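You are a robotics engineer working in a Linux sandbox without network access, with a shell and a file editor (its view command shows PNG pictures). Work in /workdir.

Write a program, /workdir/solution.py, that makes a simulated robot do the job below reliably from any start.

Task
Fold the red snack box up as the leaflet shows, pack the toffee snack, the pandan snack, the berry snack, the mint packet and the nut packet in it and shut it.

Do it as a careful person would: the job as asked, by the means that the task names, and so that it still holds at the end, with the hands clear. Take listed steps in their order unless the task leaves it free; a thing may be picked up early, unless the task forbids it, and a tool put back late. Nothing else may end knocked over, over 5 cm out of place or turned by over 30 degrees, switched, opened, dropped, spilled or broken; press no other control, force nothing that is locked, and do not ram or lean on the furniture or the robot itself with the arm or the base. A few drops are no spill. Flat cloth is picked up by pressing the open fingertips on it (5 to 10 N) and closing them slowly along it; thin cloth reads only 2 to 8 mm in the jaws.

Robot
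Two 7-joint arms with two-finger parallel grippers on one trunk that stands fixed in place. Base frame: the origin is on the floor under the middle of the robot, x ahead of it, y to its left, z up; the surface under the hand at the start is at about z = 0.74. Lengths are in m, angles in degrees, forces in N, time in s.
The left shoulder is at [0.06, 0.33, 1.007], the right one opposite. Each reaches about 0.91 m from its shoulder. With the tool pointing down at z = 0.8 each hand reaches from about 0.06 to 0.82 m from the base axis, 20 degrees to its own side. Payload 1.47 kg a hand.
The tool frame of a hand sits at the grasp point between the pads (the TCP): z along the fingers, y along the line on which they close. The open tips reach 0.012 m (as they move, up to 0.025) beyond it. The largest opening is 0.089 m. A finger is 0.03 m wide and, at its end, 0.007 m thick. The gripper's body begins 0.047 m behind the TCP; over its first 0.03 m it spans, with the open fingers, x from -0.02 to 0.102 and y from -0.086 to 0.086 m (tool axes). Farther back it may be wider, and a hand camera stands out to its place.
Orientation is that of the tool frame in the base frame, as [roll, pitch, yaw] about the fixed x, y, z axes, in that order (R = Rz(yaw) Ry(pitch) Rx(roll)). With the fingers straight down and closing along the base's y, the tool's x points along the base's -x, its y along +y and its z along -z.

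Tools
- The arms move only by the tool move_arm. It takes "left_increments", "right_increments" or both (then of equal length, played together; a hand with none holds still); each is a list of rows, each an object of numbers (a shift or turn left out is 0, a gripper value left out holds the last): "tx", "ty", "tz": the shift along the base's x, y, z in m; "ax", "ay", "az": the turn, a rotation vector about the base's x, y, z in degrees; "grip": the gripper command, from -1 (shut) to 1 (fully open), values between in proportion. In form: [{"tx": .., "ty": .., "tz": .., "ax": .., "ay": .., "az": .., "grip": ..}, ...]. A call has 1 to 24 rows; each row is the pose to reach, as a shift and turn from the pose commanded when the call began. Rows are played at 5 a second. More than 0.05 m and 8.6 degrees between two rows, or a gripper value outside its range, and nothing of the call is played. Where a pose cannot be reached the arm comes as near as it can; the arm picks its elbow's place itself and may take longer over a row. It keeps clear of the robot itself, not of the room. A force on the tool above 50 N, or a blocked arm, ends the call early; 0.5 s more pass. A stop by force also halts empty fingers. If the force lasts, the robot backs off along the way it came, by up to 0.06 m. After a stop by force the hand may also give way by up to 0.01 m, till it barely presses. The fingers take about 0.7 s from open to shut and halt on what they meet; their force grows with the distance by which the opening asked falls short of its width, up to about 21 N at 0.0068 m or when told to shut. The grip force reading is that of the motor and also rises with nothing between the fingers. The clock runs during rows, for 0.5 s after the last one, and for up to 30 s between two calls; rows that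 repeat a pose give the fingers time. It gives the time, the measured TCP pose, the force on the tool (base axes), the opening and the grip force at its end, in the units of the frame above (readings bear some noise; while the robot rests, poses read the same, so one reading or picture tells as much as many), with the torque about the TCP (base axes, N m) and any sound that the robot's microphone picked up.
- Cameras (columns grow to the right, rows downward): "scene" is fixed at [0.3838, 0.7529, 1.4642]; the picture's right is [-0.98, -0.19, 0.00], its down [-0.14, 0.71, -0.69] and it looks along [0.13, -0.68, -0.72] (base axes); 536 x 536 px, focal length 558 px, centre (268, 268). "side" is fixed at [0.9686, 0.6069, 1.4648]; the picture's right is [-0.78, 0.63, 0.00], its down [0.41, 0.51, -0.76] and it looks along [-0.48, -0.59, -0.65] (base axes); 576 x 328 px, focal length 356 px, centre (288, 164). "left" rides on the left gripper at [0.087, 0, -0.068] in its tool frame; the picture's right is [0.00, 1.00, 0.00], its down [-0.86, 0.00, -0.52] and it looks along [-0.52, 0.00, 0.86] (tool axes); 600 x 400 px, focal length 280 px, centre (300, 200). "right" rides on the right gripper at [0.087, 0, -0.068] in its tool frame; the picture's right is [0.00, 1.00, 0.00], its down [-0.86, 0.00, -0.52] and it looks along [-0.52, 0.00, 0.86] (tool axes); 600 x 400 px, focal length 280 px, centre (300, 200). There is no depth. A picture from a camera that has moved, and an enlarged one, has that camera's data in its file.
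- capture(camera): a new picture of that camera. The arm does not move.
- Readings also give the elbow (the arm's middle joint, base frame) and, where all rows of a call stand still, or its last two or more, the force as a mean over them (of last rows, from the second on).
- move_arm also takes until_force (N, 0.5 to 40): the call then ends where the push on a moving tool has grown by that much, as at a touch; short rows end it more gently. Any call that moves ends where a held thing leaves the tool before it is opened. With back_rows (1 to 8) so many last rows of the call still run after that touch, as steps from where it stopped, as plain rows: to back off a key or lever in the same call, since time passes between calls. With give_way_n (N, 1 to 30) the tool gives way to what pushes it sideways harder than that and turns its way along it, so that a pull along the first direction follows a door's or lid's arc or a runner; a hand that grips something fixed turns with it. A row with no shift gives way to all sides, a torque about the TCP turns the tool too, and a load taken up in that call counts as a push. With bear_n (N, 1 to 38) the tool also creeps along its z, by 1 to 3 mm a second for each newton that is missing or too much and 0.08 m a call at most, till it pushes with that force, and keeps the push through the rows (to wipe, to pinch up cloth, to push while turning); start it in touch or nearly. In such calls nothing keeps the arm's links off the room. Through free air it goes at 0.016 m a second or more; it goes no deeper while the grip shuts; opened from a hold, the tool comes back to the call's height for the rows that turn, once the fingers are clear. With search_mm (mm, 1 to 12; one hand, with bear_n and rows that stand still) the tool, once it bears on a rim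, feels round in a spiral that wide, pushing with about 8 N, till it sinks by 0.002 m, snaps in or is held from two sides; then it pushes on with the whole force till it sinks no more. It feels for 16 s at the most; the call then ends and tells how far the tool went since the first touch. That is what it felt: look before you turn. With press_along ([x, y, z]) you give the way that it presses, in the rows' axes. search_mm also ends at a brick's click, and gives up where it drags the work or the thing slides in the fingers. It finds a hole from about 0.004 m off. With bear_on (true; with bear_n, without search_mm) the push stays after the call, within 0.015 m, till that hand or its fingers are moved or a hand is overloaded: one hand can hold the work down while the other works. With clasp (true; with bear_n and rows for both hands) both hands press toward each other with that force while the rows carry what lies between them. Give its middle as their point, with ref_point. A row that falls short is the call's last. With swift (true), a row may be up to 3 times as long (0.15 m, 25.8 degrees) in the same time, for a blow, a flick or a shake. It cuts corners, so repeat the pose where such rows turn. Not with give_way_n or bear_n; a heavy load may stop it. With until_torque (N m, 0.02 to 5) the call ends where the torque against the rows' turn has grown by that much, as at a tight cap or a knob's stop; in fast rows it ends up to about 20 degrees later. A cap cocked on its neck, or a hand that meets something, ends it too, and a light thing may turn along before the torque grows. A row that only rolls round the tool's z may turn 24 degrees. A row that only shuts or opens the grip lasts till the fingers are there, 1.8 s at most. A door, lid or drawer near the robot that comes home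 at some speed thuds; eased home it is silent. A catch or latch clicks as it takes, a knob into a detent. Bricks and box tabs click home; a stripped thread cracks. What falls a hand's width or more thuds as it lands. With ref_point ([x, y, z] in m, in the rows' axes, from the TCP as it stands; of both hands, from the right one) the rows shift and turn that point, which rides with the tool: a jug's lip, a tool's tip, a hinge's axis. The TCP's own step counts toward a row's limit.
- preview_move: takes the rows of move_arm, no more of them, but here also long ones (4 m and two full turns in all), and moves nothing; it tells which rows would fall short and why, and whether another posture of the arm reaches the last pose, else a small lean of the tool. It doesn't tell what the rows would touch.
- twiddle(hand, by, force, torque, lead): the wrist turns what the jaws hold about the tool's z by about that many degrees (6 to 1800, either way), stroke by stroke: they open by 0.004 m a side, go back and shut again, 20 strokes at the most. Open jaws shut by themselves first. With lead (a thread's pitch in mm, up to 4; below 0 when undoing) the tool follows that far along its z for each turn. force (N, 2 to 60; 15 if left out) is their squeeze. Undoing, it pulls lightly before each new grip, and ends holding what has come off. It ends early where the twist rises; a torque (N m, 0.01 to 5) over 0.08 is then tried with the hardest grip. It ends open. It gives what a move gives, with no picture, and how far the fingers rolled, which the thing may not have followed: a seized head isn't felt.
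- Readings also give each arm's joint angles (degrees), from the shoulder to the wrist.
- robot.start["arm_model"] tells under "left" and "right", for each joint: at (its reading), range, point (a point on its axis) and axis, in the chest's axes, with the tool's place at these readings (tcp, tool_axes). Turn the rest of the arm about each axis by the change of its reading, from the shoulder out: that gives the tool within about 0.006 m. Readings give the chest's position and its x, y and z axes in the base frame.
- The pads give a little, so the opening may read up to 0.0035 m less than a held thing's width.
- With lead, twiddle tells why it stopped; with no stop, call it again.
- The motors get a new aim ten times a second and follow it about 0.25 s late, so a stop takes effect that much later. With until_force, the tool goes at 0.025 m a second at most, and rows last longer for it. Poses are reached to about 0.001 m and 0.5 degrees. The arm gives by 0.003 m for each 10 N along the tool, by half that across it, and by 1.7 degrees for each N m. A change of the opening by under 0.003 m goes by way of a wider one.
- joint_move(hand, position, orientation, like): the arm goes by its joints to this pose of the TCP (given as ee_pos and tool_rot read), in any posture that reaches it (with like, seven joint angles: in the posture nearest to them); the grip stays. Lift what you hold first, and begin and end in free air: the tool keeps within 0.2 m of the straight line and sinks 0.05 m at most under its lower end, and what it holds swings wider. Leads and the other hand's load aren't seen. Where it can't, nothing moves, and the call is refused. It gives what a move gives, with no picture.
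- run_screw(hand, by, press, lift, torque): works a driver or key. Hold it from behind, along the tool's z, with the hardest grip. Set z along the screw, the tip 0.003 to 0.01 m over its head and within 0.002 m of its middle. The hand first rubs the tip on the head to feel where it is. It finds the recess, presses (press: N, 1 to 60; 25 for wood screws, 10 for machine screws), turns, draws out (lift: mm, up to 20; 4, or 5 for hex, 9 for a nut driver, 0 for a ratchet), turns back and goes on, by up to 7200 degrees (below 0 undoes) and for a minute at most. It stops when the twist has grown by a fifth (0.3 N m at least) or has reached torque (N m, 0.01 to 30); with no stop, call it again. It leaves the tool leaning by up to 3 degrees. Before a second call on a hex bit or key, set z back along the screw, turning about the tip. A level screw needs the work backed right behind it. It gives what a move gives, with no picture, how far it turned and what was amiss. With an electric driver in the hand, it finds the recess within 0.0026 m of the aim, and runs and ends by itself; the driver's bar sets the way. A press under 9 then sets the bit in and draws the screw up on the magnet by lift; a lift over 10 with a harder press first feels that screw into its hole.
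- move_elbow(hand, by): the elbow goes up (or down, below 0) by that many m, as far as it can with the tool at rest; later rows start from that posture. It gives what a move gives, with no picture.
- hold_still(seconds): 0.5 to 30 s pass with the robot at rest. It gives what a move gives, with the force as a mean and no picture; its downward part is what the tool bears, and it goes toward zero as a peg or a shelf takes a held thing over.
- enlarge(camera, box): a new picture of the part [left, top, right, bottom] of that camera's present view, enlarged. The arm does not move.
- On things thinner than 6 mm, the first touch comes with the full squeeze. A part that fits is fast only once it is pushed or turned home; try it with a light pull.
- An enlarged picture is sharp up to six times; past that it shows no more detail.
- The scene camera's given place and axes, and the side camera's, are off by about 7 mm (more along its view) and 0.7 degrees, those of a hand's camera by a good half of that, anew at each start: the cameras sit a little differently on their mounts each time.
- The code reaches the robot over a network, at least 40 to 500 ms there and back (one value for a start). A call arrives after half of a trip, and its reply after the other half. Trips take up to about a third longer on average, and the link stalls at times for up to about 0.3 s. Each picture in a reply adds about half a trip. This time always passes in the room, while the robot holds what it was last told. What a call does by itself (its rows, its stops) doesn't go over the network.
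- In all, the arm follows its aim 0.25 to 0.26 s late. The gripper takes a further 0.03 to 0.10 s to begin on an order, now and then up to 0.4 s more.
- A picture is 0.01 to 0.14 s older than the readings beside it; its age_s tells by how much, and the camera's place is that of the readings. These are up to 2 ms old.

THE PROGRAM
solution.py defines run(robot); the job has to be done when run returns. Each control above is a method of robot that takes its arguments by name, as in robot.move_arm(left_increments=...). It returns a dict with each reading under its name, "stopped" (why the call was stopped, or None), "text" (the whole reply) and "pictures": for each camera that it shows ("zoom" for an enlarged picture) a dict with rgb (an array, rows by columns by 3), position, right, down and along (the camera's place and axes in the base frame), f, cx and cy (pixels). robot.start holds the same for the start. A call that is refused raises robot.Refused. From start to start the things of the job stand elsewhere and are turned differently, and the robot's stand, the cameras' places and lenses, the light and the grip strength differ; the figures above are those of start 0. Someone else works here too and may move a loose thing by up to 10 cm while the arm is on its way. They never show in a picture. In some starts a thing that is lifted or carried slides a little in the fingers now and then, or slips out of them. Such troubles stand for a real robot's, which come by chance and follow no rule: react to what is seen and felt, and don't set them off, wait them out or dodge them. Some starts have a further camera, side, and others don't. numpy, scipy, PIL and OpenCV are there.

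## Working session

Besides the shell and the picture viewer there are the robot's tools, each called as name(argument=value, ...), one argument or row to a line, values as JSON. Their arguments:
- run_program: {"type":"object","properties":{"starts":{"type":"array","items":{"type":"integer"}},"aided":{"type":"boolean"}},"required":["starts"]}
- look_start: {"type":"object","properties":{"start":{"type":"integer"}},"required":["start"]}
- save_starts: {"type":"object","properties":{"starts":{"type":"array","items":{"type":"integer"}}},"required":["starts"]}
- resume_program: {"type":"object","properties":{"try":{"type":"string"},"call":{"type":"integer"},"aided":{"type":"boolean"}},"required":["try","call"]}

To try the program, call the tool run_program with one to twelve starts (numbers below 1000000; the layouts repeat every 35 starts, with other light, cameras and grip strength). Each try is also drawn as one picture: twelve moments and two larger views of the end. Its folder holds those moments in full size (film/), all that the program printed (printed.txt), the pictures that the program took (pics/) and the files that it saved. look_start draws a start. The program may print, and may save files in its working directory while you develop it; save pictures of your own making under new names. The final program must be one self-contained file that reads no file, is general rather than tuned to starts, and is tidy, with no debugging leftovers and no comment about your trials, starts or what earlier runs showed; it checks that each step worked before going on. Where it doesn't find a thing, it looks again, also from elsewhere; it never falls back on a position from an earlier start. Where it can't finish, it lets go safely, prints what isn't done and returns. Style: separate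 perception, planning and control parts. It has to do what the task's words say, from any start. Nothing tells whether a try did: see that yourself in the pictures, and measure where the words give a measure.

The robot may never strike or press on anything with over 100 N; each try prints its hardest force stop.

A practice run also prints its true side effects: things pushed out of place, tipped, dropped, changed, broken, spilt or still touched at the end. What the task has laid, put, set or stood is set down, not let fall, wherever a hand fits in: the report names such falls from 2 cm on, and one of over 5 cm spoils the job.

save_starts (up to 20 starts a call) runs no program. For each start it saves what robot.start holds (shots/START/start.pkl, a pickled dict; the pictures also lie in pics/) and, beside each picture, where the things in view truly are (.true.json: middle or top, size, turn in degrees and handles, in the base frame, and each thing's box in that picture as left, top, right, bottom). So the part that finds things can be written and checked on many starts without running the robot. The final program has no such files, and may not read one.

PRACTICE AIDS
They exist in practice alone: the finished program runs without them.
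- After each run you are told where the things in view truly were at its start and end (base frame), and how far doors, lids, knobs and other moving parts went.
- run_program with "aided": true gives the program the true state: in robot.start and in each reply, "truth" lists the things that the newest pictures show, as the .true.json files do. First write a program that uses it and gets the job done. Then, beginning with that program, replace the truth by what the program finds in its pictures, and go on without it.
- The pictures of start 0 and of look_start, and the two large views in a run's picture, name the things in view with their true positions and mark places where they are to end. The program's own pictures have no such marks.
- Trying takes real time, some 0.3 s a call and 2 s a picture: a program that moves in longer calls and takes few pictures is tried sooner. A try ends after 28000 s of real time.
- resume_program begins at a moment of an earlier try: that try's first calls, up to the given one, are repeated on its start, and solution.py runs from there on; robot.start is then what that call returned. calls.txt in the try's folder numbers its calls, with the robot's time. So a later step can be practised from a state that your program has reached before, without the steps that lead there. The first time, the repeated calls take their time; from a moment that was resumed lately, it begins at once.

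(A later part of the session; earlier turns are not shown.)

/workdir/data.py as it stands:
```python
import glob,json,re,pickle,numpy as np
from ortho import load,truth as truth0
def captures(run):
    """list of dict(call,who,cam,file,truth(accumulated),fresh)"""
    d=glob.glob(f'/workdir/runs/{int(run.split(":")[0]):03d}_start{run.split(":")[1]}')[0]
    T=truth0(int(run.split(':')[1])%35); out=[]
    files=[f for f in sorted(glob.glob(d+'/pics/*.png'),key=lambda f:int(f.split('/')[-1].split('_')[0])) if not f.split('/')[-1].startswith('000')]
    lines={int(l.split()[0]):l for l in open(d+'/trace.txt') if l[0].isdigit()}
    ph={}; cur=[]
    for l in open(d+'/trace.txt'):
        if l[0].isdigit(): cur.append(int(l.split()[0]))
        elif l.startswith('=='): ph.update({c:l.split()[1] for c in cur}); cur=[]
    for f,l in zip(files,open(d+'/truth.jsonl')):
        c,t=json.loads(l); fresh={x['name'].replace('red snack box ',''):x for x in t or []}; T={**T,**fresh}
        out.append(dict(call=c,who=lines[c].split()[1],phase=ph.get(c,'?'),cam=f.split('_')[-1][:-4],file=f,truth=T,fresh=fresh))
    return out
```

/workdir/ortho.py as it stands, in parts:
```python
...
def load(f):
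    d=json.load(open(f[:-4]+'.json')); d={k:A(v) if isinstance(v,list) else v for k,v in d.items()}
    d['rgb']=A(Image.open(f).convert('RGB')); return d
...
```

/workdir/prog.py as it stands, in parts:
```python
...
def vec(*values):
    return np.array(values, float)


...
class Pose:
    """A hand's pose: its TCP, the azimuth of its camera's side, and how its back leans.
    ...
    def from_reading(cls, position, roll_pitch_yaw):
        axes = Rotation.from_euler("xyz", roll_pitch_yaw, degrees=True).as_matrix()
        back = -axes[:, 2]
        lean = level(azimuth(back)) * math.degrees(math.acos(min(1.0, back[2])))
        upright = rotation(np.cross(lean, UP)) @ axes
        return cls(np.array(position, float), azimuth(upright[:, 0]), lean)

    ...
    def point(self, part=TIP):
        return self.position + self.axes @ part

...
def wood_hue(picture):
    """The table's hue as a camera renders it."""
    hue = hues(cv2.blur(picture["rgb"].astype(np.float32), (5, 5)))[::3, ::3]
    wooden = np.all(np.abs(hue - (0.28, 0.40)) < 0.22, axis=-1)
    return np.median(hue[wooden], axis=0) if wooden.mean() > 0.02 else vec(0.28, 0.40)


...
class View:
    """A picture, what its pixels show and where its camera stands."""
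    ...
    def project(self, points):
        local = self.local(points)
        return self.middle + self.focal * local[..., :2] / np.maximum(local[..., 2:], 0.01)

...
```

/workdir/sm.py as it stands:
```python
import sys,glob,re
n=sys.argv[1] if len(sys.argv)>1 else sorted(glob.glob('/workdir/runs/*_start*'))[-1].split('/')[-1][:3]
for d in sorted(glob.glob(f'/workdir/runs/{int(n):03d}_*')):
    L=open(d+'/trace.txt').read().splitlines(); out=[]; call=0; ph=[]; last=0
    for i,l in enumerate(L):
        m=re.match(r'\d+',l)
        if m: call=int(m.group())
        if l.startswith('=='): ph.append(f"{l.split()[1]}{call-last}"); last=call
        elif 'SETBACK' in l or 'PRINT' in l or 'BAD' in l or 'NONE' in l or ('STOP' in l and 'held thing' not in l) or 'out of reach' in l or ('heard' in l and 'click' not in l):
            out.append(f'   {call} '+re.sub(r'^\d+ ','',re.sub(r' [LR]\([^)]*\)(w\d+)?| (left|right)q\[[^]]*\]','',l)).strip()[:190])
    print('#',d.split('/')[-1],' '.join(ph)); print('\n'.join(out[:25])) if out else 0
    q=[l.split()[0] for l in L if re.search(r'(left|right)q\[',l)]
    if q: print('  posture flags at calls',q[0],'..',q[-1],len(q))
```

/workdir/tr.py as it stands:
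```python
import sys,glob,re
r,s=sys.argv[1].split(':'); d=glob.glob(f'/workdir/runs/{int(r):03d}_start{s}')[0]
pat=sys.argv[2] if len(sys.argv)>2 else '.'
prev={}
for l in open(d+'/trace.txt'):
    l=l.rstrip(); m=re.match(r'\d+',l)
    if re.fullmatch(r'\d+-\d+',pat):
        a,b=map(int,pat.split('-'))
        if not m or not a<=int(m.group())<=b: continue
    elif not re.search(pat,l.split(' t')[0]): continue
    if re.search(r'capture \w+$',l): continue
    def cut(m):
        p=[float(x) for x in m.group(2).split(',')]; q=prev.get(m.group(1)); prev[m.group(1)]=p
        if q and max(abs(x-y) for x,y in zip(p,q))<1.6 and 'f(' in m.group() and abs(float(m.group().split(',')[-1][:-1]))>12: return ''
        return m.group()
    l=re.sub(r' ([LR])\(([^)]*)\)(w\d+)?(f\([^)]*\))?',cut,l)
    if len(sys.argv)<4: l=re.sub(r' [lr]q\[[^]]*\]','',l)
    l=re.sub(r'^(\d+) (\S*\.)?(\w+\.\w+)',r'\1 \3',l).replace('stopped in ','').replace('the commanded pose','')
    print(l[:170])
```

```bash
cd /workdir && cp -r src old/src_063 && python sm.py 63
```

```text
# 063_start103 survey13 layout19 nside21 fside24 fears23 bears25 front63 back20 nwing22 fwing27 flap24 stand10 p015 p117 p219 p315 p435 shut37 tidy10
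   301 put._touch._call t563 STOP stopped in row 11 (right hand): the force on the tool changed by as much as was
   318 put._touch._call t591 STOP stopped in row 11 (right hand): the force on the tool changed by as much as was
   327 _draw._touch._call t604 STOP stopped in row 12 (right hand): the force on the tool changed by as much as was
   337 put._touch._call t622f(0.2,-0.3,1.7) STOP stopped in row 8 (right hand): the force on the tool changed by as much as was a
   352 put._touch._call t650 STOP stopped in row 8 (left hand): the force on the tool changed by as much as was as
   365 PRINT Setback: a move was stopped: stopped in row 23 (left hand): the held thing left the tool; the commanded pose is now the measured one.
   387 put._touch._call t707f(0.9,0.0,2.1) STOP stopped in row 8 (left hand): the force on the tool changed by as much as was as
# 063_start106 survey15 layout27 nside21 fside25 fears25 bears23 front65 back21 nwing24 fwing27 flap25 stand10 p071 p114 p214 p315 p415 shut43 tidy0
   0 box 265/5 55/223 0.3s at(0.464,0.040,-4.1) err(-0.4,-4.8,-0.1) BAD
   24 put._touch._call t39 STOP stopped in row 8 (left hand): the force on the tool changed by as much as was as
   167 succeeds.lock_front._call t295f(-0.4,0.9,1.8)f(-1.9,0.9,2.2) STOP stopped in row 3 (left hand): the force on the tool passed its limit at 50 N (th box[0.421, -0.019, 0.741]-2/0 I=103 T=30 rs
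   317 PRINT Setback: a move was stopped: stopped in row 10 (right hand): the held thing left the tool; the commanded pose is now the measured one.
   338 snack toffee snack (0.482,-0.174,83) err(0.9,-6.1,0) BAD
   341 snack toffee snack (0.477,-0.191,84) err(-4.0,-23.5,1) BAD
   346 snack toffee snack (0.482,-0.175,82) err(1.2,-7.4,-1) BAD
   349 snack toffee snack (0.477,-0.188,82) err(-4.2,-20.2,-1) BAD
   354 snack toffee snack (0.482,-0.177,82) err(1.1,-8.5,-1) BAD
   356 _draw._touch._call t619 STOP stopped in row 16 (right hand): the force on the tool changed by as much as was
   365 snack toffee snack (0.489,-0.187,84) err(-2.1,-11.2,0) BAD
   371 snack toffee snack (0.489,-0.187,83) err(-2.2,-11.0,-1) BAD
   374 put._touch._call t644f(-0.6,-1.4,-0.1) STOP stopped in row 11 (right hand): the force on the tool changed by as much as was
   388 put._touch._call t667 STOP stopped in row 11 (right hand): the force on the tool changed by as much as was
   402 put._touch._call t689 STOP stopped in row 7 (right hand): the force on the tool changed by as much as was a
   417 put._touch._call t717 STOP stopped in row 8 (left hand): the force on the tool changed by as much as was as
   432 put._touch._call t743 STOP stopped in row 8 (left hand): the force on the tool changed by as much as was as
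# 063_start14 survey17 layout46 nside22 fside25 fears24 bears25
   26 put._touch._call t47 STOP stopped in row 8 (right hand): the force on the tool changed by as much as was a
   190 succeeds.lock_front._call t362f(2.5,-1.1,1.0) STOP stopped in row 3 (left hand): the force on the tool passed its limit at 50 N (th box[0.43, -0.028, 0.741]1/0 I=97 T=32
   190 PRINT Setback: a move was stopped: stopped in row 3 (left hand): the force on the tool passed its limit at 50 N (the readings are from after the stop) (hand on the other arm); the commanded 
   197 box 297/124 369/92 364/97 1.2s at(0.431,-0.031,1.3) err(1.0,0.6,0.3) front wall=50/51 inner wall=39/54 BAD
   220 PRINT Setback: the finger has lost the inner wall.
   228 box 333/82 371/69 358/83 0.6s at(0.429,-0.030,1.2) err(0.7,0.3,0.2) front wall=49/50 inner wall=39/54 BAD
   251 PRINT Setback: the finger has lost the inner wall.
   261 box 340/78 369/73 353/89 0.6s at(0.427,-0.028,1.1) err(0.3,1.1,0.1) front wall=49/50 inner wall=39/54 BAD
   284 PRINT Setback: the finger has lost the inner wall.
   292 box 334/82 359/76 353/85 0.5s at(0.426,-0.027,1.0) err(0.9,0.9,-0.0) front wall=48/50 inner wall=39/54 BAD
   292 SETBACK given up Hopeless('the front wall does not lock')
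# 063_start15 survey17 layout40 nside22 fside25 fears23 bears23 front65 back21 nwing23 fwing30 flap25 stand10 p016 p113 p214 p315 p421 shut37 tidy10
   26 put._touch._call t44 STOP stopped in row 8 (right hand): the force on the tool changed by as much as was a
   182 succeeds.lock_front._call t344f(-1.4,1.1,1.2)f(-0.3,-0.8,3.0) STOP stopped in row 2 (left hand): the force on the tool passed its limit at 50 N (th box[0.48, -0.095, 0.741]0/0 I=103 T=33 rs=
   335 put._touch._call t656 STOP stopped in row 11 (right hand): the force on the tool changed by as much as was
   348 put._touch._call t677 STOP stopped in row 11 (right hand): the force on the tool changed by as much as was
   362 put._touch._call t702f(0.8,1.4,1.1) STOP stopped in row 7 (right hand): the force on the tool changed by as much as was a
   377 put._touch._call t730 STOP stopped in row 9 (left hand): the force on the tool changed by as much as was as
   387 _draw._touch._call t747 STOP stopped in row 12 (left hand): the force on the tool changed by as much as was a
   398 put._touch._call t770 STOP stopped in row 8 (left hand): the force on the tool changed by as much as was as
# 063_start19 survey13 layout42 nside21 fside25 fears24 bears26 front92 back24 nwing24 fwing28 flap24 stand10 p016 p113 p219 p315 p414 shut35 tidy10
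   22 put._touch._call t45 STOP stopped in row 8 (right hand): the force on the tool changed by as much as was a
   35 put._touch._call t70 STOP stopped in row 8 (right hand): the force on the tool changed by as much as was a
   168 PRINT Setback: the front wall has slipped off the finger.
   194 PRINT Setback: the front wall has slipped off the finger.
   343 box 333/105 0.2s at(0.534,-0.069,1.7)T err(-1.0,-3.8,-0.0) flap=72/76 BAD
   364 put._touch._call t736 STOP stopped in row 11 (right hand): the force on the tool changed by as much as was
   377 put._touch._call t760 STOP stopped in row 11 (right hand): the force on the tool changed by as much as was
   386 _draw._touch._call t775f(-0.7,-1.4,1.6) STOP stopped in row 12 (right hand): the force on the tool changed by as much as was
   396 put._touch._call t796 STOP stopped in row 8 (right hand): the force on the tool changed by as much as was a
   411 put._touch._call t827f(0.3,-1.3,1.3) STOP stopped in row 8 (left hand): the force on the tool changed by as much as was as
   421 snack nut packet (0.618,0.437,150) err(-0.7,-1.0,8) BAD
   425 put._touch._call t855 STOP stopped in row 7 (left hand): the force on the tool changed by as much as was as
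# 063_start20 survey17 layout69 nside26 fside28 fears26 bears23
   28 put._touch._call t42 STOP stopped in row 8 (right hand): the force on the tool changed by as much as was a
   222 succeeds.lock_front._call t368f(-2.3,2.0,3.0)f(-0.5,-0.8,2.5) STOP stopped in row 2 (left hand): the force on the tool passed its limit at 50 N (th box[0.482, -0.005, 0.741]1/0 I=104 T=25 ls
   222 PRINT Setback: a move was stopped: stopped in row 2 (left hand): the force on the tool passed its limit at 50 N (the readings are from after the stop) (hand on the other arm); the commanded 
   229 box 291/127 372/85 373/85 0.9s at(0.480,-0.009,0.9) err(-1.6,-1.3,-0.1) front wall=47/50 inner wall=5/57 BAD
   253 PRINT Setback: the finger has lost the inner wall.
   261 box 348/67 366/72 354/87 0.5s at(0.480,-0.007,0.9) err(-0.5,-1.5,-0.1) front wall=48/50 inner wall=35/57 BAD
   284 PRINT Setback: the finger has lost the inner wall.
   292 box 357/61 370/71 360/83 0.5s at(0.477,-0.005,0.9) err(-0.9,-1.4,-0.1) front wall=48/50 inner wall=35/56 BAD
   316 PRINT Setback: the finger has lost the inner wall.
   324 box 353/64 367/60 358/83 0.5s at(0.476,-0.005,0.9) err(-1.0,-1.5,-0.1) front wall=48/49 inner wall=35/56 BAD
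   324 SETBACK given up Hopeless('the front wall does not lock')
# 063_start22 survey13 layout49 nside25 fside24 fears23 bears23 front51 back21 nwing23 fwing26 flap25 stand12 p015 p114 p214 p315 p438 shut38 tidy12
   0 box 372/11 127/248 0.2s at(0.578,-0.021,29.8) err(-3.3,-2.0,-0.2) BAD
   22 put._touch._call t38f(0.6,0.3,1.8) STOP stopped in row 8 (left hand): the force on the tool changed by as much as was as
   189 succeeds.lock_front._call t336f(-2.6,1.6,3.0)f(-0.2,-0.4,3.0) STOP stopped in row 3 (left hand): the force on the tool passed its limit at 50 N (th box[0.491, -0.009, 0.741]2/0 I=103 T=29 rs
   325 put._touch._call t603 rq[-8,49,52,101,-46,54,-29] STOP stopped in row 11 (right hand): the force on the tool changed by as much as was
   339 put._touch._call t627 rq[-10,40,53,115,-45,47,-23] STOP stopped in row 11 (right hand): the force on the tool changed by as much as was
   353 put._touch._call t651f(0.3,1.4,1.2) rq[-7,46,51,101,-42,55,-32] STOP stopped in row 7 (right hand): the force on the tool changed by as much as was a
   368 put._touch._call t676 STOP stopped in row 7 (left hand): the force on the tool changed by as much as was as
   380 PRINT Setback: a move was stopped: stopped in row 8 (left hand): the held thing left the tool; the commanded pose is now the measured one.
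   406 put._touch._call t732 STOP stopped in row 7 (left hand): the force on the tool changed by as much as was as
# 063_start23 survey15 layout37 nside21 fside24 fears23 bears25 front68 back20 nwing22 fwing25 flap25 stand10 p014 p113 p213 p315 p414 shut35 tidy10
   24 put._touch._call t38 STOP stopped in row 8 (right hand): the force on the tool changed by as much as was a
   178 succeeds.lock_front._call t317f(-0.7,2.8,2.3)f(-0.4,-0.8,3.5) STOP stopped in row 3 (left hand): the force on the tool passed its limit at 50 N (th box[0.531, -0.075, 0.741]-2/0 I=100
   255 box 345/76 0.1s at(0.530,-0.085,-2.0)T err(-0.7,-3.3,-0.3) near wing=93/93 BAD
   305 box 359/69 0.2s at(0.530,-0.086,-2.0)T err(-0.2,-3.1,-0.2) flap=72/76 BAD
   324 put._touch._call t584 STOP stopped in row 11 (right hand): the force on the tool changed by as much as was
   337 put._touch._call t604 STOP stopped in row 11 (right hand): the force on the tool changed by as much as was
   350 put._touch._call t621f(-0.9,-0.5,1.3) STOP stopped in row 7 (right hand): the force on the tool changed by as much as was a
   365 put._touch._call t647 STOP stopped in row 8 (left hand): the force on the tool changed by as much as was as
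   379 put._touch._call t670f(0.5,0.2,1.8) STOP stopped in row 8 (left hand): the force on the tool changed by as much as was as
# 063_start25 survey13 layout57 nside22 fside25 fears27 bears25 front65 back24 nwing23 fwing27 flap24 stand12 p015 p113 p235 p337 p415 shut38 tidy0
   22 put._touch._call t37 STOP stopped in row 8 (left hand): the force on the tool changed by as much as was as
   201 succeeds.lock_front._call t324f(1.4,0.0,1.5)f(-0.8,-1.0,2.9) STOP stopped in row 3 (left hand): the force on the tool passed its limit at 50 N (th box[0.423, -0.086, 0.741]0/0 I=101 T=28
   241 box 101/31 0.0s at(0.422,-0.095,0.5) err(-0.0,-3.2,-0.5) BAD
   332 box 362/70 0.1s at(0.424,-0.095,0.5)T err(0.7,-3.1,-0.1) flap=70/73 BAD
   354 put._touch._call t594 STOP stopped in row 11 (right hand): the force on the tool changed by as much as was
   367 put._touch._call t612 STOP stopped in row 11 (right hand): the force on the tool changed by as much as was
   381 PRINT Setback: a move was stopped: stopped in row 2 (right hand): the held thing left the tool; the commanded pose is now the measured one.
   402 put._touch._call t664 STOP stopped in row 7 (right hand): the force on the tool changed by as much as was a
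   415 PRINT Setback: a move was stopped: stopped in row 11 (left hand): the held thing left the tool; the commanded pose is now the measured one.
   439 put._touch._call t720f(-0.5,-0.4,1.6) STOP stopped in row 8 (left hand): the force on the tool changed by as much as was as
   454 put._touch._call t748 STOP stopped in row 7 (left hand): the force on the tool changed by as much as was as
# 063_start26 survey15 layout52 nside21 fside26 fears24 bears25 front50 back20 nwing22 fwing26 flap28 stand10 p014 p114 p223 p316 p414 shut37 tidy10
   0 box 385/7 151/242 0.1s at(0.599,0.009,-12.5) err(3.7,-6.2,-0.5) BAD
   24 put._touch._call t43 STOP stopped in row 8 (right hand): the force on the tool changed by as much as was a
   37 put._touch._call t65 STOP stopped in row 8 (left hand): the force on the tool changed by as much as was as
   289 box 82/4 0.1s at(0.488,-0.009,-3.5)T err(3.4,-0.6,0.5) BAD
   328 put._touch._call t670 STOP stopped in row 11 (right hand): the force on the tool changed by as much as was
   342 put._touch._call t696 STOP stopped in row 11 (right hand): the force on the tool changed by as much as was
   355 _draw._touch._call t715 STOP stopped in row 12 (right hand): the force on the tool changed by as much as was
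   365 put._touch._call t737 STOP stopped in row 8 (right hand): the force on the tool changed by as much as was a
   381 put._touch._call t770f(0.4,0.3,1.7) STOP stopped in row 8 (left hand): the force on the tool changed by as much as was as
   395 put._touch._call t798 STOP stopped in row 8 (left hand): the force on the tool changed by as much as was as
# 063_start32 survey15 layout59 nside22 fside24 fears23 bears23 front68 back21 nwing22 fwing26 flap25 stand10 p014 p114 p213 p315 p414 shut35 tidy0
   0 box 367/14 160/225 0.1s at(0.653,-0.036,-7.0) err(-3.5,-0.2,0.0) BAD
   24 put._touch._call t42 STOP stopped in row 8 (left hand): the force on the tool changed by as much as was as
   37 put._touch._call t65 STOP stopped in row 8 (right hand): the force on the tool changed by as much as was a
   199 succeeds.lock_front._call t355f(-0.0,0.5,2.3) STOP stopped in row 3 (left hand): the force on the tool passed its limit at 50 N (th box[0.474, -0.084, 0.741]0/0 I=103 T=30 ls=85
   328 box 342/89 0.1s at(0.474,-0.095,-0.9)T err(-1.4,-3.1,-0.4) flap=72/75 BAD
   347 put._touch._call t636 STOP stopped in row 11 (right hand): the force on the tool changed by as much as was
   361 put._touch._call t662 STOP stopped in row 11 (right hand): the force on the tool changed by as much as was
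   374 put._touch._call t681 STOP stopped in row 8 (right hand): the force on the tool changed by as much as was a
   389 put._touch._call t709f(0.3,-0.5,1.7) STOP stopped in row 8 (left hand): the force on the tool changed by as much as was as
   403 put._touch._call t734 STOP stopped in row 8 (left hand): the force on the tool changed by as much as was as
# 063_start9 survey13 layout48 nside24 fside25 fears24 bears23 front50 back20 nwing25 fwing29 flap24 stand10 p015 p113 p213 p315 p415 shut39 tidy0
   22 put._touch._call t45 STOP stopped in row 8 (right hand): the force on the tool changed by as much as was a
   34 put._touch._call t64 STOP stopped in row 8 (right hand): the force on the tool changed by as much as was a
   72 succeeds.bend._call t138f(-1.9,0.4,4.1) STOP stopped in row 14 (right hand): the force on the tool passed its limit at 50 N ( box[0.48, -0.014, 0.741]2/0 ls=135 lfe=-2 lbe=-2
   227 box 328/61 154/303 0.3s at(0.483,-0.021,2.0)T err(-0.2,-3.1,-0.3) back wall=38/38 BAD
   252 box 335/63 0.1s at(0.483,-0.021,2.0)T err(-0.3,-3.2,-0.3) near wing=94/94 BAD
   305 box 370/54 0.2s at(0.483,-0.021,2.0)T err(0.0,-3.3,-0.3) flap=73/75 BAD
   325 put._touch._call t681 STOP stopped in row 11 (right hand): the force on the tool changed by as much as was
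   338 put._touch._call t706f(-0.6,0.3,1.5) STOP stopped in row 11 (right hand): the force on the tool changed by as much as was
   351 put._touch._call t729 STOP stopped in row 8 (right hand): the force on the tool changed by as much as was a
   366 put._touch._call t759 STOP stopped in row 8 (left hand): the force on the tool changed by as much as was as
   381 put._touch._call t791 STOP stopped in row 8 (left hand): the force on the tool changed by as much as was as
```

```bash
cd /workdir && python tr.py 63:14 160-224 | cut -c1-230; echo; python tr.py 63:15 172-190 | cut -c1-260; echo; python tr.py 63:26 175-200 | cut -c1-200
```

```text
160 glide._call t314 L(1,22,99.8) R(-0,-216,97.3)
161 glide._call t316 L(1,22,13.3) R(-1,-216,97.8)
162 press._call t317 L(-0,23,7.9)f(-0.8,-1.0,8.9)
163 press._call t319
166 glide._call t322 R(-0,-216,3.8)
167 _meet_edge._call t323 R(0,-216,0.4)f(-2.2,0.8,4.0)
168 _meet_edge._call t326 R(0,-208,0.5)f(-1.3,-8.6,7.5)
169 _meet_edge._call t327 R(0,-208,0.5)f(0.4,-12.7,7.8)
170 move_by_turns._call t329 L(0,25,7.5)f(-6.0,3.0,34.3) R(0,-206,10.1)f(2.0,-9.6,0.0) I=2 T=2 F=3
171 move_by_turns._call t331 R(0,-184,64.4)f(-0.5,-5.5,2.4) I=13 T=14 F=23
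172 move_by_turns._call t332 R(0,-172,77.6)f(-0.3,-4.8,3.0) F=32
173 wait._call t335 R(0,-172,77.4)f(-0.9,-5.2,2.4)
174 _hoist._call t337 R(-0,-219,55.1) I=0 T=0 F=12
175 _hoist._call t338 R(0,-218,10.5) box[0.427, -0.015, 0.741]2/0
176 _hoist._call t340 R(-0,-205,3.1)f(0.3,-3.7,-0.1)
177 move_by_turns._call t342 R(-0,-185,50.4)f(-0.1,-3.3,0.8) I=6 T=6 F=31
178 move_by_turns._call t344 R(0,-135,89.6) F=63 ls=79 rfe=83
179 move_by_turns._call t345 R(-0,-116,94.7)f(-0.3,-1.9,0.4) F=74 rfe=86
180 lock_front._call t347 R(-0,-94,100.1)f(0.4,-1.8,0.2) F=87 rfe=89
181 lock_front._call t350 R(0,-53,101.5)f(0.5,-1.6,2.9) I=13 T=20 F=93 rfe=107
182 lock_front._call t351 R(-0,-51,101.9)f(0.4,-0.6,4.3) T=23 rfe=100
183 lock_front._call t352 R(-0,-50,99.2)f(0.3,1.2,6.0) T=28 F=90 rfe=92
184 lock_front._call t354 R(-0,-41,85.4)f(-0.8,1.2,3.7) I=22 T=43 F=86 rfe=90
185 lock_front._call t355 R(-0,-31,71.7)f(0.8,0.3,3.3) I=35 T=41 F=92 rfe=97
186 lock_front._call t357 R(1,-26,61.1)f(0.4,-3.2,6.5) I=57 T=36 lfe=96
187 lock_front._call t358 R(1,-24,50.9)f(-0.4,-2.1,10.8) I=82 T=26 rfe=93 lfe=93
188 lock_front._call t360 R(2,-27,42.8)f(-2.4,1.7,20.2) I=94
189 lock_front._call t361 R(2,-32,36.6)f(-3.6,9.3,22.9) I=102 F=89 rfe=89 lfe=89 rs=83
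190 lock_front._call t362 L(2,24,9.8)f(2.5,-1.1,1.0) R(3,-37,32.7) STOP row 3 (left hand): the force on the tool passed its limit at 50 N (th box[0.43, -0.028, 0.741]1/0 
191 withdraw._call t364 L(1,23,27.0) R(3,-37,51.4) box[0.43, -0.032, 0.742]1/0 I=54 F=51 rfe=83 T=20 lfe=83 ls=84
192 withdraw._call t367 L(2,23,200.7)f(0.1,3.4,-1.7) R(4,-39,205.1)f(-0.0,-3.9,1.4)
193 glide._call t369 L(1,225,214.5)w89 R(-1,-80,216.3)w89
194 glide._call t370 L(0,225,214.4)w89 R(-1,-80,216.3)w89
198 glide._call t377 L(0,21,130.9) R(-1,-219,131.9)
199 glide._call t380 L(0,21,8.8) R(-1,-219,131.9)
200 press._call t381
201 press._call t382
204 _hoist._call t385 R(-1,-220,8.9)
205 _hoist._call t387 R(-0,-206,3.6)
206 move_by_turns._call t390 R(0,-186,49.3)
207 move_by_turns._call t392 R(1,-135,88.6)
208 move_by_turns._call t393 R(0,-116,93.8)
209 lock_front._call t394 R(1,-96,100.0)
210 lock_front._call t397 R(-0,-54,99.4)
211 lock_front._call t398 R(0,-54,99.6)
212 lock_front._call t399 R(1,-54,94.4)
213 lock_front._call t401 R(-0,-44,82.1)
214 lock_front._call t402 R(0,-34,69.6)
215 lock_front._call t404 R(-0,-27,55.8)
216 lock_front._call t405 R(0,-27,43.1)
217 lock_front._call t406 R(-0,-34,30.0)f(-0.5,-1.3,0.7)
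218 lock_front._call t408 R(1,-47,21.0)f(-0.3,-4.0,3.4)
219 lock_front._call t409 R(1,-58,15.5)
220 lock_front._call t411 R(-0,-60,27.0)
221 withdraw._call t412 L(-4,23,15.0) R(0,-61,47.6) box[0.428, -0.03, 0.741]1/0
222 withdraw._call t415 L(-4,23,193.1) R(1,-60,204.5)
223 glide._call t418 L(-4,228,205.0)w88 R(1,-79,217.9)w89
224 glide._call t419 L(-1,225,217.4)w88

172 lock_front._call t331 L(-2,23,7.6)f(-4.1,3.1,21.7) R(1,-54,101.0)f(-0.2,-2.1,2.3) I=13 T=21 F=93 rfe=104
173 lock_front._call t332 R(1,-53,101.8)f(-0.9,-0.2,4.1) T=23 rfe=99
174 lock_front._call t334 R(1,-52,97.5)f(-0.6,1.8,5.6) T=34 F=86 rfe=89
175 lock_front._call t335 R(1,-42,85.1)f(-0.5,1.2,4.4) I=24 T=42 rfe=91
176 lock_front._call t336 R(1,-32,71.0)f(-0.6,-0.8,4.5) I=38 T=39 F=92 rfe=97 lfe=97
177 lock_front._call t338 R(2,-27,61.2)f(-0.9,-2.9,7.6) I=58 T=35
178 lock_front._call t339 R(4,-25,50.7)f(-0.5,-2.1,11.5) I=84 T=24 rfe=93 lfe=93
179 lock_front._call t340 R(4,-27,43.1)f(-3.4,2.9,20.2) I=95
180 lock_front._call t342 R(4,-32,37.1)f(-7.7,8.7,27.2) I=103 T=27 F=89 rfe=89 lfe=89 ls=83
181 lock_front._call t343 L(-1,20,7.9)f(1.2,-3.1,15.8) R(5,-41,31.5)f(-1.1,17.6,19.1) box[0.481, -0.089, 0.741]0/0 I=108 T=31
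182 lock_front._call t344 L(-1,20,8.4)f(-1.4,1.1,1.2) R(6,-42,31.6)f(-0.3,-0.8,3.0) STOP row 2 (left hand): the force on the tool passed its limit at 50 N (th box[0.48, -
183 _recover._call t346 R(5,-43,30.6)f(0.4,2.9,1.2)
184 lock_front._call t348 L(-0,17,8.0)f(0.9,-4.7,12.7) R(-1,-55,26.8)f(2.4,10.4,1.1) box[0.48, -0.1, 0.741]-1/0 I=113 T=36 ls=86
185 lock_front._call t351 R(-2,-60,26.2)f(-2.3,2.7,2.6) T=34
186 _press_home._call t352 L(-0,17,8.0)f(-0.2,-5.0,11.9) R(-1,-69,19.0)f(-2.6,8.5,5.2) I=124 T=41
187 _press_home._call t354 R(0,-73,13.0)f(-2.1,6.3,5.1) F=90 T=50 ls=87
188 _press_home._call t355 R(0,-75,8.9)f(-1.4,10.4,10.3) I=122 T=56
189 _press_home._call t356 T=58
190 _press_home._call t357 L(-0,17,8.0)f(-0.2,-6.6,11.9) I=119 T=59

175 move_by_turns._call t348 L(-2,21,7.6)f(-6.0,1.5,30.4) R(1,-206,9.9)f(2.9,-8.5,0.0) I=2 T=2 F=3
176 move_by_turns._call t350 R(1,-184,62.6)f(0.6,-7.2,3.8) I=14 T=18 F=20
177 move_by_turns._call t351 R(1,-171,76.9)f(0.3,-4.0,1.8) T=20 F=29
178 wait._call t353 R(1,-171,76.5)f(-1.1,-3.8,2.2)
179 _hoist._call t355 R(2,-217,54.5) I=0 T=7 F=11
180 _hoist._call t357 R(1,-219,9.5)
181 _hoist._call t359 R(1,-204,2.3)f(1.1,-1.1,0.2)
182 move_by_turns._call t361 R(2,-184,48.9)f(-0.6,-2.5,0.4) I=6 T=14 F=27
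183 move_by_turns._call t363 R(2,-134,88.4)f(0.6,-2.1,0.4) F=59 ls=81 rfe=81
184 move_by_turns._call t364 R(1,-115,93.4) F=70 rfe=84
185 lock_front._call t367 R(2,-95,99.0)f(-0.7,-1.8,0.9) F=83 rfe=88
186 lock_front._call t369 R(1,-52,101.4)f(1.0,-1.7,3.0) I=12 T=22 F=92 rfe=101
187 lock_front._call t370 R(1,-50,101.5)f(-0.1,-0.1,4.6) T=24 rfe=95
188 lock_front._call t372 R(1,-49,98.2)f(-1.7,2.0,6.5) I=14 T=32 F=87 rfe=90
189 lock_front._call t373 R(1,-40,84.5)f(-1.0,0.7,4.6) I=30 T=37
190 lock_front._call t375 R(1,-30,71.3)f(-0.9,0.7,3.1) I=44 T=34 F=91 rfe=96
191 lock_front._call t376 R(2,-25,60.2)f(0.2,-2.6,6.7) I=65 T=30 lfe=96
192 lock_front._call t378 R(3,-23,51.0)f(-1.4,-1.6,10.5) I=86 T=22 rfe=93 lfe=93
193 lock_front._call t379 R(4,-26,43.1)f(-4.4,0.3,21.6) I=96
194 lock_front._call t381 R(4,-30,36.7)f(-6.5,6.8,23.4) box[0.483, -0.005, 0.741]-3/0 I=103 T=26 F=89 rfe=89 lfe=89 ls=83
195 lock_front._call t382 L(-0,20,7.7)f(-2.5,-0.0,28.1) R(4,-36,31.2)f(0.0,19.2,15.0) box[0.483, -0.007, 0.741]-3/0 I=108 T=30
196 lock_front._call t384 L(-0,17,7.5)f(-1.9,-5.9,26.6) R(1,-46,32.2)f(2.3,13.8,2.2) box[0.482, -0.009, 0.741]-4/0 I=111 T=34 ls=85
197 lock_front._call t387 R(-1,-54,28.5)f(-2.1,4.3,2.4) I=115
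198 _press_home._call t389 R(-0,-60,23.3)f(-2.3,12.6,6.7) I=123 T=41 ls=87
199 _press_home._call t390 R(1,-64,16.2)f(0.9,8.0,5.9) T=52 F=90
200 _press_home._call t391 R(1,-66,10.5)f(-0.2,11.3,6.7) I=121 T=57
```

```bash
cd /workdir && ls runs/063_start14 runs/063_start14/film; grep -rh "other arm" runs/0[4-6]*/trace.txt | cut -c1-50 | head -20; grep -l "other arm" runs/*/*.txt
```

```text
runs/063_start14:
calls.txt
film
film.png
pics
printed.txt
solution.py
state_bears.pkl
state_fears.pkl
state_fside.pkl
state_layout.pkl
state_nside.pkl
state_survey.pkl
table.pkl
trace.txt
truth.jsonl

runs/063_start14/film:
00_0s.png
01_31s.png
02_63s.png
03_90s.png
04_121s.png
05_168s.png
06_247s.png
07_310s.png
08_383s.png
09_430s.png
10_480s.png
11_520s.png
SETBACK a move was stopped: stopped in row 6 (left
271 shut t533 L(-25,5,91.0)f(-1.6,2.5,-2.5) STOP s
SETBACK a move was stopped: stopped in row 12 (lef
PRINT Setback: a move was stopped: stopped in row 
PRINT Setback: a move was stopped: stopped in row 
runs/023_start3/printed.txt
runs/023_start3/trace.txt
runs/058_start33/printed.txt
runs/058_start33/trace.txt
runs/058_start4/printed.txt
runs/058_start4/trace.txt
runs/063_start14/trace.txt
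runs/063_start20/trace.txt
```

View /workdir/runs/063_start14/film.png

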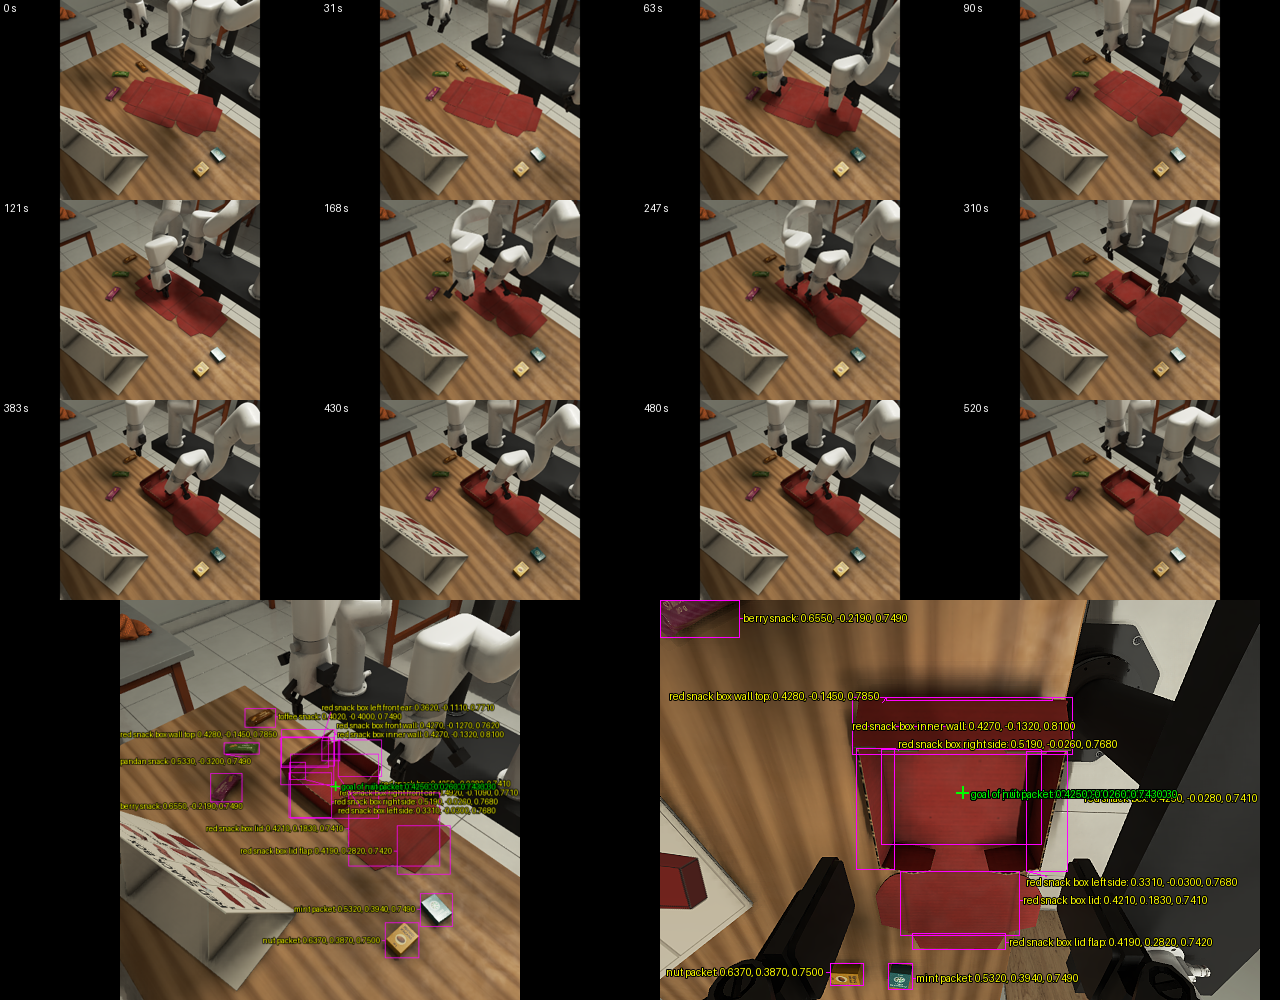

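```bash
cd /workdir && cat vt.py | head -60; ls runs/063_start14/pics | head -30; ls runs/063_start14/pics | wc -l
```

```text
"""offline vision helpers"""
import data,pickle,time,numpy as np,cv2,importlib,sys
import prog; from prog import *
from ortho import load,truth as truth0
from PIL import Image
def truebox(T,side=None):
    t=T['red snack box']; side=1 if abs(t['yaw'])<90 else -1
    yaw=wrap(t['yaw'],180); c=vec(*t['centre'][:2],0.74); tipped=t['tilt']>5
    if tipped:
        b=T['back wall']; yaw=wrap(azimuth(b['axis']),180); c=vec(*b['pivot'][:2],0.74)-level(yaw+90)*side*0.0815
    else:
        ax=[wrap(azimuth(T[n]['axis']),180) for n in('back wall','front wall') if n in T]
        ax=[a for a in ax if abs(a-yaw)<0.9]
    n,f=('left','right')[::side]; F=dict.fromkeys(PANELS,0.0)
    for k in PANELS:
        tn={'flap':'lid flap'}.get(k,k.replace('wing','lid wing').replace('near',n).replace('far',f))
        if tn in T and 'now' in T[tn]: F[k]=T[tn]['now']
    return Box(c,yaw,side,F,tipped)
def looks(run):
    """groups of consecutive captures"""
    out=[]
    for c in data.captures(run):
        if out and out[-1][-1]['call']==c['call']-1: out[-1].append(c)
        else: out.append([c])
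    return out
def startpics(run):
    import glob
    d=glob.glob(f'/workdir/runs/{int(run.split(":")[0]):03d}_start{run.split(":")[1]}')[0]
    return {c:load(f'{d}/pics/000_{c}.png') for c in CAMERAS}
def draw(view,box,rgb,sc=2):
    im=cv2.resize(rgb,None,fx=sc,fy=sc,interpolation=cv2.INTER_CUBIC)
    _,_,px,n=MODEL.visible_rim(MODEL.frames(box),view,range(len(PANELS))); m=card_edges(view,px,n,3)
    for p,q,d in zip(px,n,m):
        cv2.circle(im,tuple(int(v) for v in np.rint((p+.5)*sc-.5)),1,(0,255,0) if abs(d)<1.2 else (255,255,0) if np.isfinite(d) else (0,128,255),-1)
    return im
def err(b,t): d=t.coordinates(b.centre); return f'({d[0]:5.1f},{d[1]:5.1f},{b.yaw-t.yaw:4.1f})'
def calibrated(run):
    P=startpics(run); wood={c:wood_hue(P[c]) for c in P}; M=Mounts(); T=truebox(truth0(int(run.split(':')[1])%35))
    V=[View(c,P[c],wood[c],np.zeros(6)) for c in P]
    b,M=fit_box(T,(),V,M)
    mk=lambda L:[View(c['cam'],load(c['file']),wood[c['cam']],M.offsets[M.part(c['cam'])]) for c in list({c['cam']:c for c in L}.values())]
    for L in looks(run)[1:3]: b,M=fit_box(b,(),mk(L),M)
    return b,M,mk
PAL=np.uint8([(150,120,80),(200,200,200),(255,0,0),(90,0,90),(255,140,0),(0,200,0),(255,0,255),(0,255,255),(255,255,0),(255,255,255),(0,0,0),(0,0,255)])
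def crop(v,rgb,P,half=45,size=220):
    u,w=np.rint(v.project(np.asarray(P))).astype(int); out=[]
    for a in(rgb,PAL[v.labels]):
        a=cv2.copyMakeBorder(a,300,300,300,300,0)[w+300-half:w+300+half,u+300-half:u+300+half]; out.append(cv2.resize(a,(size,size),interpolation=cv2.INTER_NEAREST))
    return np.vstack(out)
def eyes_of(run,phase='survey'):
    import glob
    d=glob.glob(f'/workdir/runs/{int(run.split(":")[0]):03d}_start{run.split(":")[1]}')[0]
    st=pickle.load(open(d+f'/state_{phase}.pkl','rb')); e=Eyes.__new__(Eyes); e.__dict__.update(st['eyes']); e.table_views=[]
    caps={c['call']:c for c in data.captures(run)}
    def see(*calls):
        P=[load(caps[c]['file']) for c in calls]; e.views=[View(caps[c]['cam'],p,e.wood[caps[c]['cam']],e.mounts.offsets[Mounts.part(caps[c]['cam'])]) for c,p in zip(calls,P)]; return [p['rgb'] for p in P]
    return e,see,caps,st
def true_snack(c,name):
    t=c['truth'][name]; return replace([k for k in SNACKS if k.name==name][0],centre=vec(*t['centre'][:2],t['foot_top_z'][0]),yaw=t['yaw'])
def outline(im,v,k,col):
000_left.json
000_left.png
000_right.json
000_right.png
000_scene.json
000_scene.png
000_side.json
000_side.png
007_left.json
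007_left.png
008_right.json
008_right.png
010_scene.json
010_scene.png
018_left.json
018_left.png
019_right.json
019_right.png
020_scene.json
020_scene.png
024_right.json
024_right.png
028_right.json
028_right.png
037_right.json
037_right.png
041_left.json
041_left.png
042_right.json
042_right.png
130
```

```bash
cd /workdir && cat > /tmp/h.py <<'EOF'
import sys; sys.path.insert(0,'/workdir')
from vt import *
import pickle
out=[]
for s in (0,1,2):
    st=pickle.load(open(f'shots/{s}/start.pkl','rb')); p=st['pictures']['scene']; v=View('scene',p,wood_hue(p),np.zeros(6))
    P=Pose.from_reading(st['left_ee_pos'],st['left_tool_rot']); sc=3
    im=cv2.resize((255*(p['rgb']/255.)**.6).astype(np.uint8),None,fx=sc,fy=sc,interpolation=cv2.INTER_CUBIC)
    for x in(-.058,0,.058,.11):
        for z in np.arange(0,-.26,-.05):
            q=v.project(P.point(vec(x,0,z)))*sc; cv2.circle(im,(int(q[0]),int(q[1])),2,(255,0,0),-1)
    u,w=(v.project(P.point(vec(0.01,0,-.11)))*sc).astype(int)
    im=cv2.copyMakeBorder(im,400,400,400,400,0)[w+400-260:w+400+260,u+400-210:u+400+210]; out.append(im)
Image.fromarray(np.hstack(out)).save('pics/a.jpg')
EOF
python /tmp/h.py
```

```text
(no output)
```

View /workdir/pics/a.jpg

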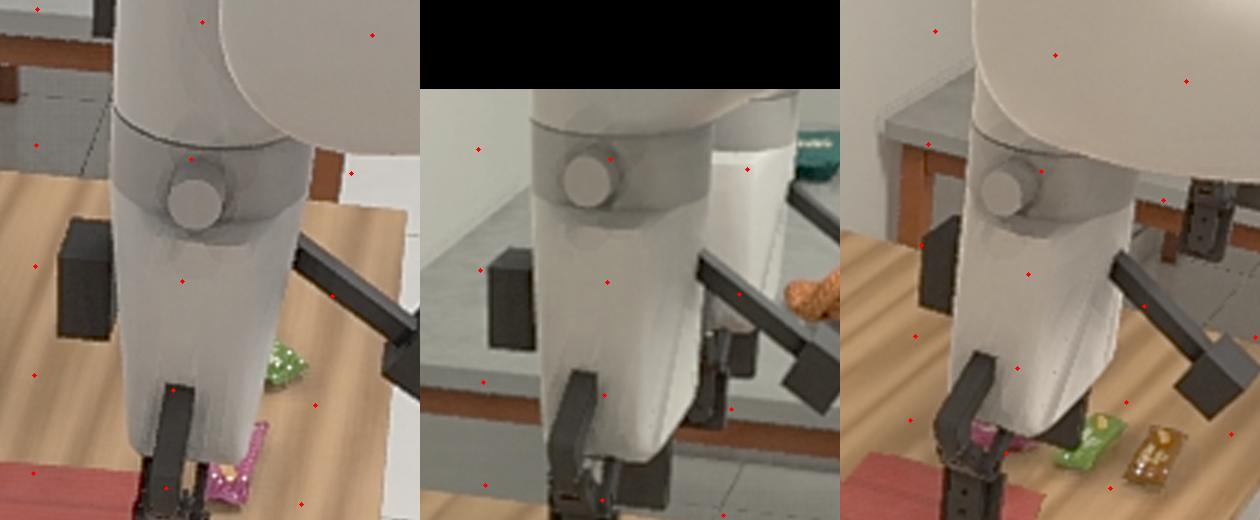

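```bash
cd /workdir && python tr.py 63:19 158-172 | cut -c1-170; python tr.py 63:19 186-194 | cut -c1-170;  python tr.py 63:19 208-222 | cut -c1-170; for s in 9 14 15 20 22 23 25 26 32 103 106; do python tr.py 63:$s 'wait._call' | sed -n 7p | cut -c1-150; done; grep -h "move_by_turns" runs/063_*/trace.txt | grep -E "R\([-0-9]*,-20[0-9]," | cut -c1-150 | head -30
```

```text
158 glide._call t326 L(-2,22,7.6)f(-4.2,1.1,23.6) R(-2,-213,3.4)
159 glide._call t327 R(-1,-217,3.5)
160 _meet_edge._call t329 R(2,-217,0.2)f(-2.7,0.4,6.2)
161 _meet_edge._call t332 R(2,-206,0.4)f(-0.0,-1.1,2.3)
162 _meet_edge._call t333 R(2,-206,0.4)f(1.4,-6.2,3.9)
163 _meet_edge._call t335 R(2,-206,0.4)f(-0.9,-7.5,5.6)
164 _meet_edge._call t336 R(2,-206,0.4)f(-2.3,-11.1,5.3)
165 move_by_turns._call t338 R(2,-206,11.9)f(1.8,-4.3,0.7) I=2 T=2 F=4
166 move_by_turns._call t340 R(1,-185,64.6)f(0.3,-4.0,0.5) I=11 T=12 F=24
167 move_by_turns._call t342 R(2,-171,78.7) I=-1 T=-1 F=6
168 wait._call t344
169 withdraw._call t345 L(-5,25,13.3) R(3,-171,97.9) box[0.531, -0.062, 0.742]2/0
170 withdraw._call t349 L(-5,23,190.1) R(2,-171,202.5)
171 glide._call t352 L(-3,227,202.1)w88 R(-2,-80,214.7)w89
172 glide._call t353 L(1,224,215.9)w88
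186 glide._call t372 L(1,21,7.6)f(-3.9,0.8,21.9) R(-0,-216,3.0)
187 _meet_edge._call t374 R(-0,-216,0.2)f(-0.4,-0.1,3.8)
188 _meet_edge._call t376 R(-1,-206,0.2)f(-0.1,-3.5,2.1)
189 _meet_edge._call t378 R(-1,-206,0.2)f(-3.8,-7.1,7.0)
190 _meet_edge._call t379 R(-1,-206,0.3)f(-0.4,-10.6,4.9)
191 move_by_turns._call t381 R(-1,-205,11.9)f(1.0,-6.7,1.2) F=12
192 move_by_turns._call t384 R(-1,-183,64.8)f(-0.3,-1.6,0.2) box[0.532, -0.061, 0.741]1/0 I=7 T=8 F=32
193 move_by_turns._call t385 R(-1,-170,78.0) F=41
194 wait._call t387
209 _hoist._call t410 L(-1,22,7.6)f(-4.6,5.0,27.0) R(1,-216,7.2)
210 _hoist._call t412 R(0,-203,3.7)
211 move_by_turns._call t414 R(-1,-181,49.2)f(-0.4,-1.2,-1.0) I=4 T=5 F=36
212 move_by_turns._call t416 R(1,-132,89.0)f(-0.3,-1.3,0.7) I=6 T=7 F=65 rs=80 rfe=84
213 move_by_turns._call t418 R(0,-113,94.1)f(-1.3,-0.8,-0.5) F=75 lfe=86
214 lock_front._call t419 R(0,-93,100.1) F=87 lfe=89
215 lock_front._call t422 R(1,-51,101.7)f(0.6,-1.7,2.8) I=13 T=20 F=93 rfe=109
216 lock_front._call t423 R(1,-50,102.5)f(-0.4,-0.6,4.6) lfe=102
217 lock_front._call t424 R(1,-48,100.4)f(-0.7,2.2,6.3) T=26 F=91 lfe=94
218 lock_front._call t426 R(1,-39,86.6)f(1.3,1.1,3.9) I=24 T=38 F=88 lfe=91
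219 lock_front._call t427 R(1,-30,72.7)f(-0.3,-0.3,3.9) I=40 T=35 F=92 lfe=97
220 lock_front._call t429 R(1,-24,61.8)f(0.5,-3.3,6.0) I=61 T=31 rfe=96
221 lock_front._call t430 R(2,-23,52.0)f(-2.4,-2.5,13.1) I=85 T=21 rfe=93 lfe=93
222 lock_front._call t432 R(3,-25,44.3)f(-4.3,0.5,22.7) I=95 ls=82
310 wait._call t649
319 wait._call t618
308 wait._call t575
310 wait._call t559
337 wait._call t566
314 wait._call t642
333 wait._call t610
286 wait._call t534
303 wait._call t541
136 _hoist.move_by_turns._call t256 L(-1,23,7.6)f(-4.0,1.8,20.3) R(0,-206,9.9)f(1.9,-8.0,-0.7) I=2 T=2 F=3
146 _hoist.move_by_turns._call t265 L(0,23,7.6)f(-6.2,3.2,25.8) R(2,-206,11.1)f(2.4,-11.2,0.7) I=2 T=3 F=3
170 _hoist.move_by_turns._call t329 L(0,25,7.5)f(-6.0,3.0,34.3) R(0,-206,10.1)f(2.0,-9.6,0.0) I=2 T=2 F=3
161 _hoist.move_by_turns._call t311 L(-3,23,7.5)f(-3.9,2.4,21.8) R(1,-206,11.0)f(2.1,-8.3,-0.4) I=2 T=2 F=4
165 _hoist.move_by_turns._call t338 L(-1,22,7.6)f(-3.7,1.6,22.4) R(2,-206,11.9)f(1.8,-4.3,0.7) I=2 T=2 F=4
191 _hoist.move_by_turns._call t381 L(1,20,7.6)f(-3.4,2.2,21.5) R(-1,-205,11.9)f(1.0,-6.7,1.2) F=12
201 _hoist.move_by_turns._call t339 L(-2,21,7.5)f(-5.2,2.3,31.2) R(2,-206,10.4)f(1.3,-7.6,-0.3) I=2 T=2 F=3
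168 _hoist.move_by_turns._call t305 L(3,22,7.5)f(-3.9,4.0,31.1) R(0,-206,10.3)f(1.0,-8.5,-0.1) I=2 T=2 F=3
157 _hoist.move_by_turns._call t287 L(-1,22,7.6)f(-4.2,1.5,23.0) R(2,-206,10.9)f(1.5,-6.1,-0.4) I=2 T=2 F=4
180 _hoist.move_by_turns._call t295 L(1,22,7.6)f(-4.6,2.8,24.6) R(-2,-206,11.9)f(0.6,-8.0,-0.4) I=2 T=3 F=4
175 _hoist.move_by_turns._call t348 L(-2,21,7.6)f(-6.0,1.5,30.4) R(1,-206,9.9)f(2.9,-8.5,0.0) I=2 T=2 F=3
178 _hoist.move_by_turns._call t323 L(-1,21,7.5)f(-4.1,3.2,24.0) R(1,-206,10.1)f(2.9,-7.8,-0.7) I=2 T=2 F=3
169 _hoist.move_by_turns._call t349 L(-0,19,7.5)f(-4.9,3.2,27.2) R(1,-206,11.3)f(1.0,-9.8,1.0) I=2 T=3 F=3
```

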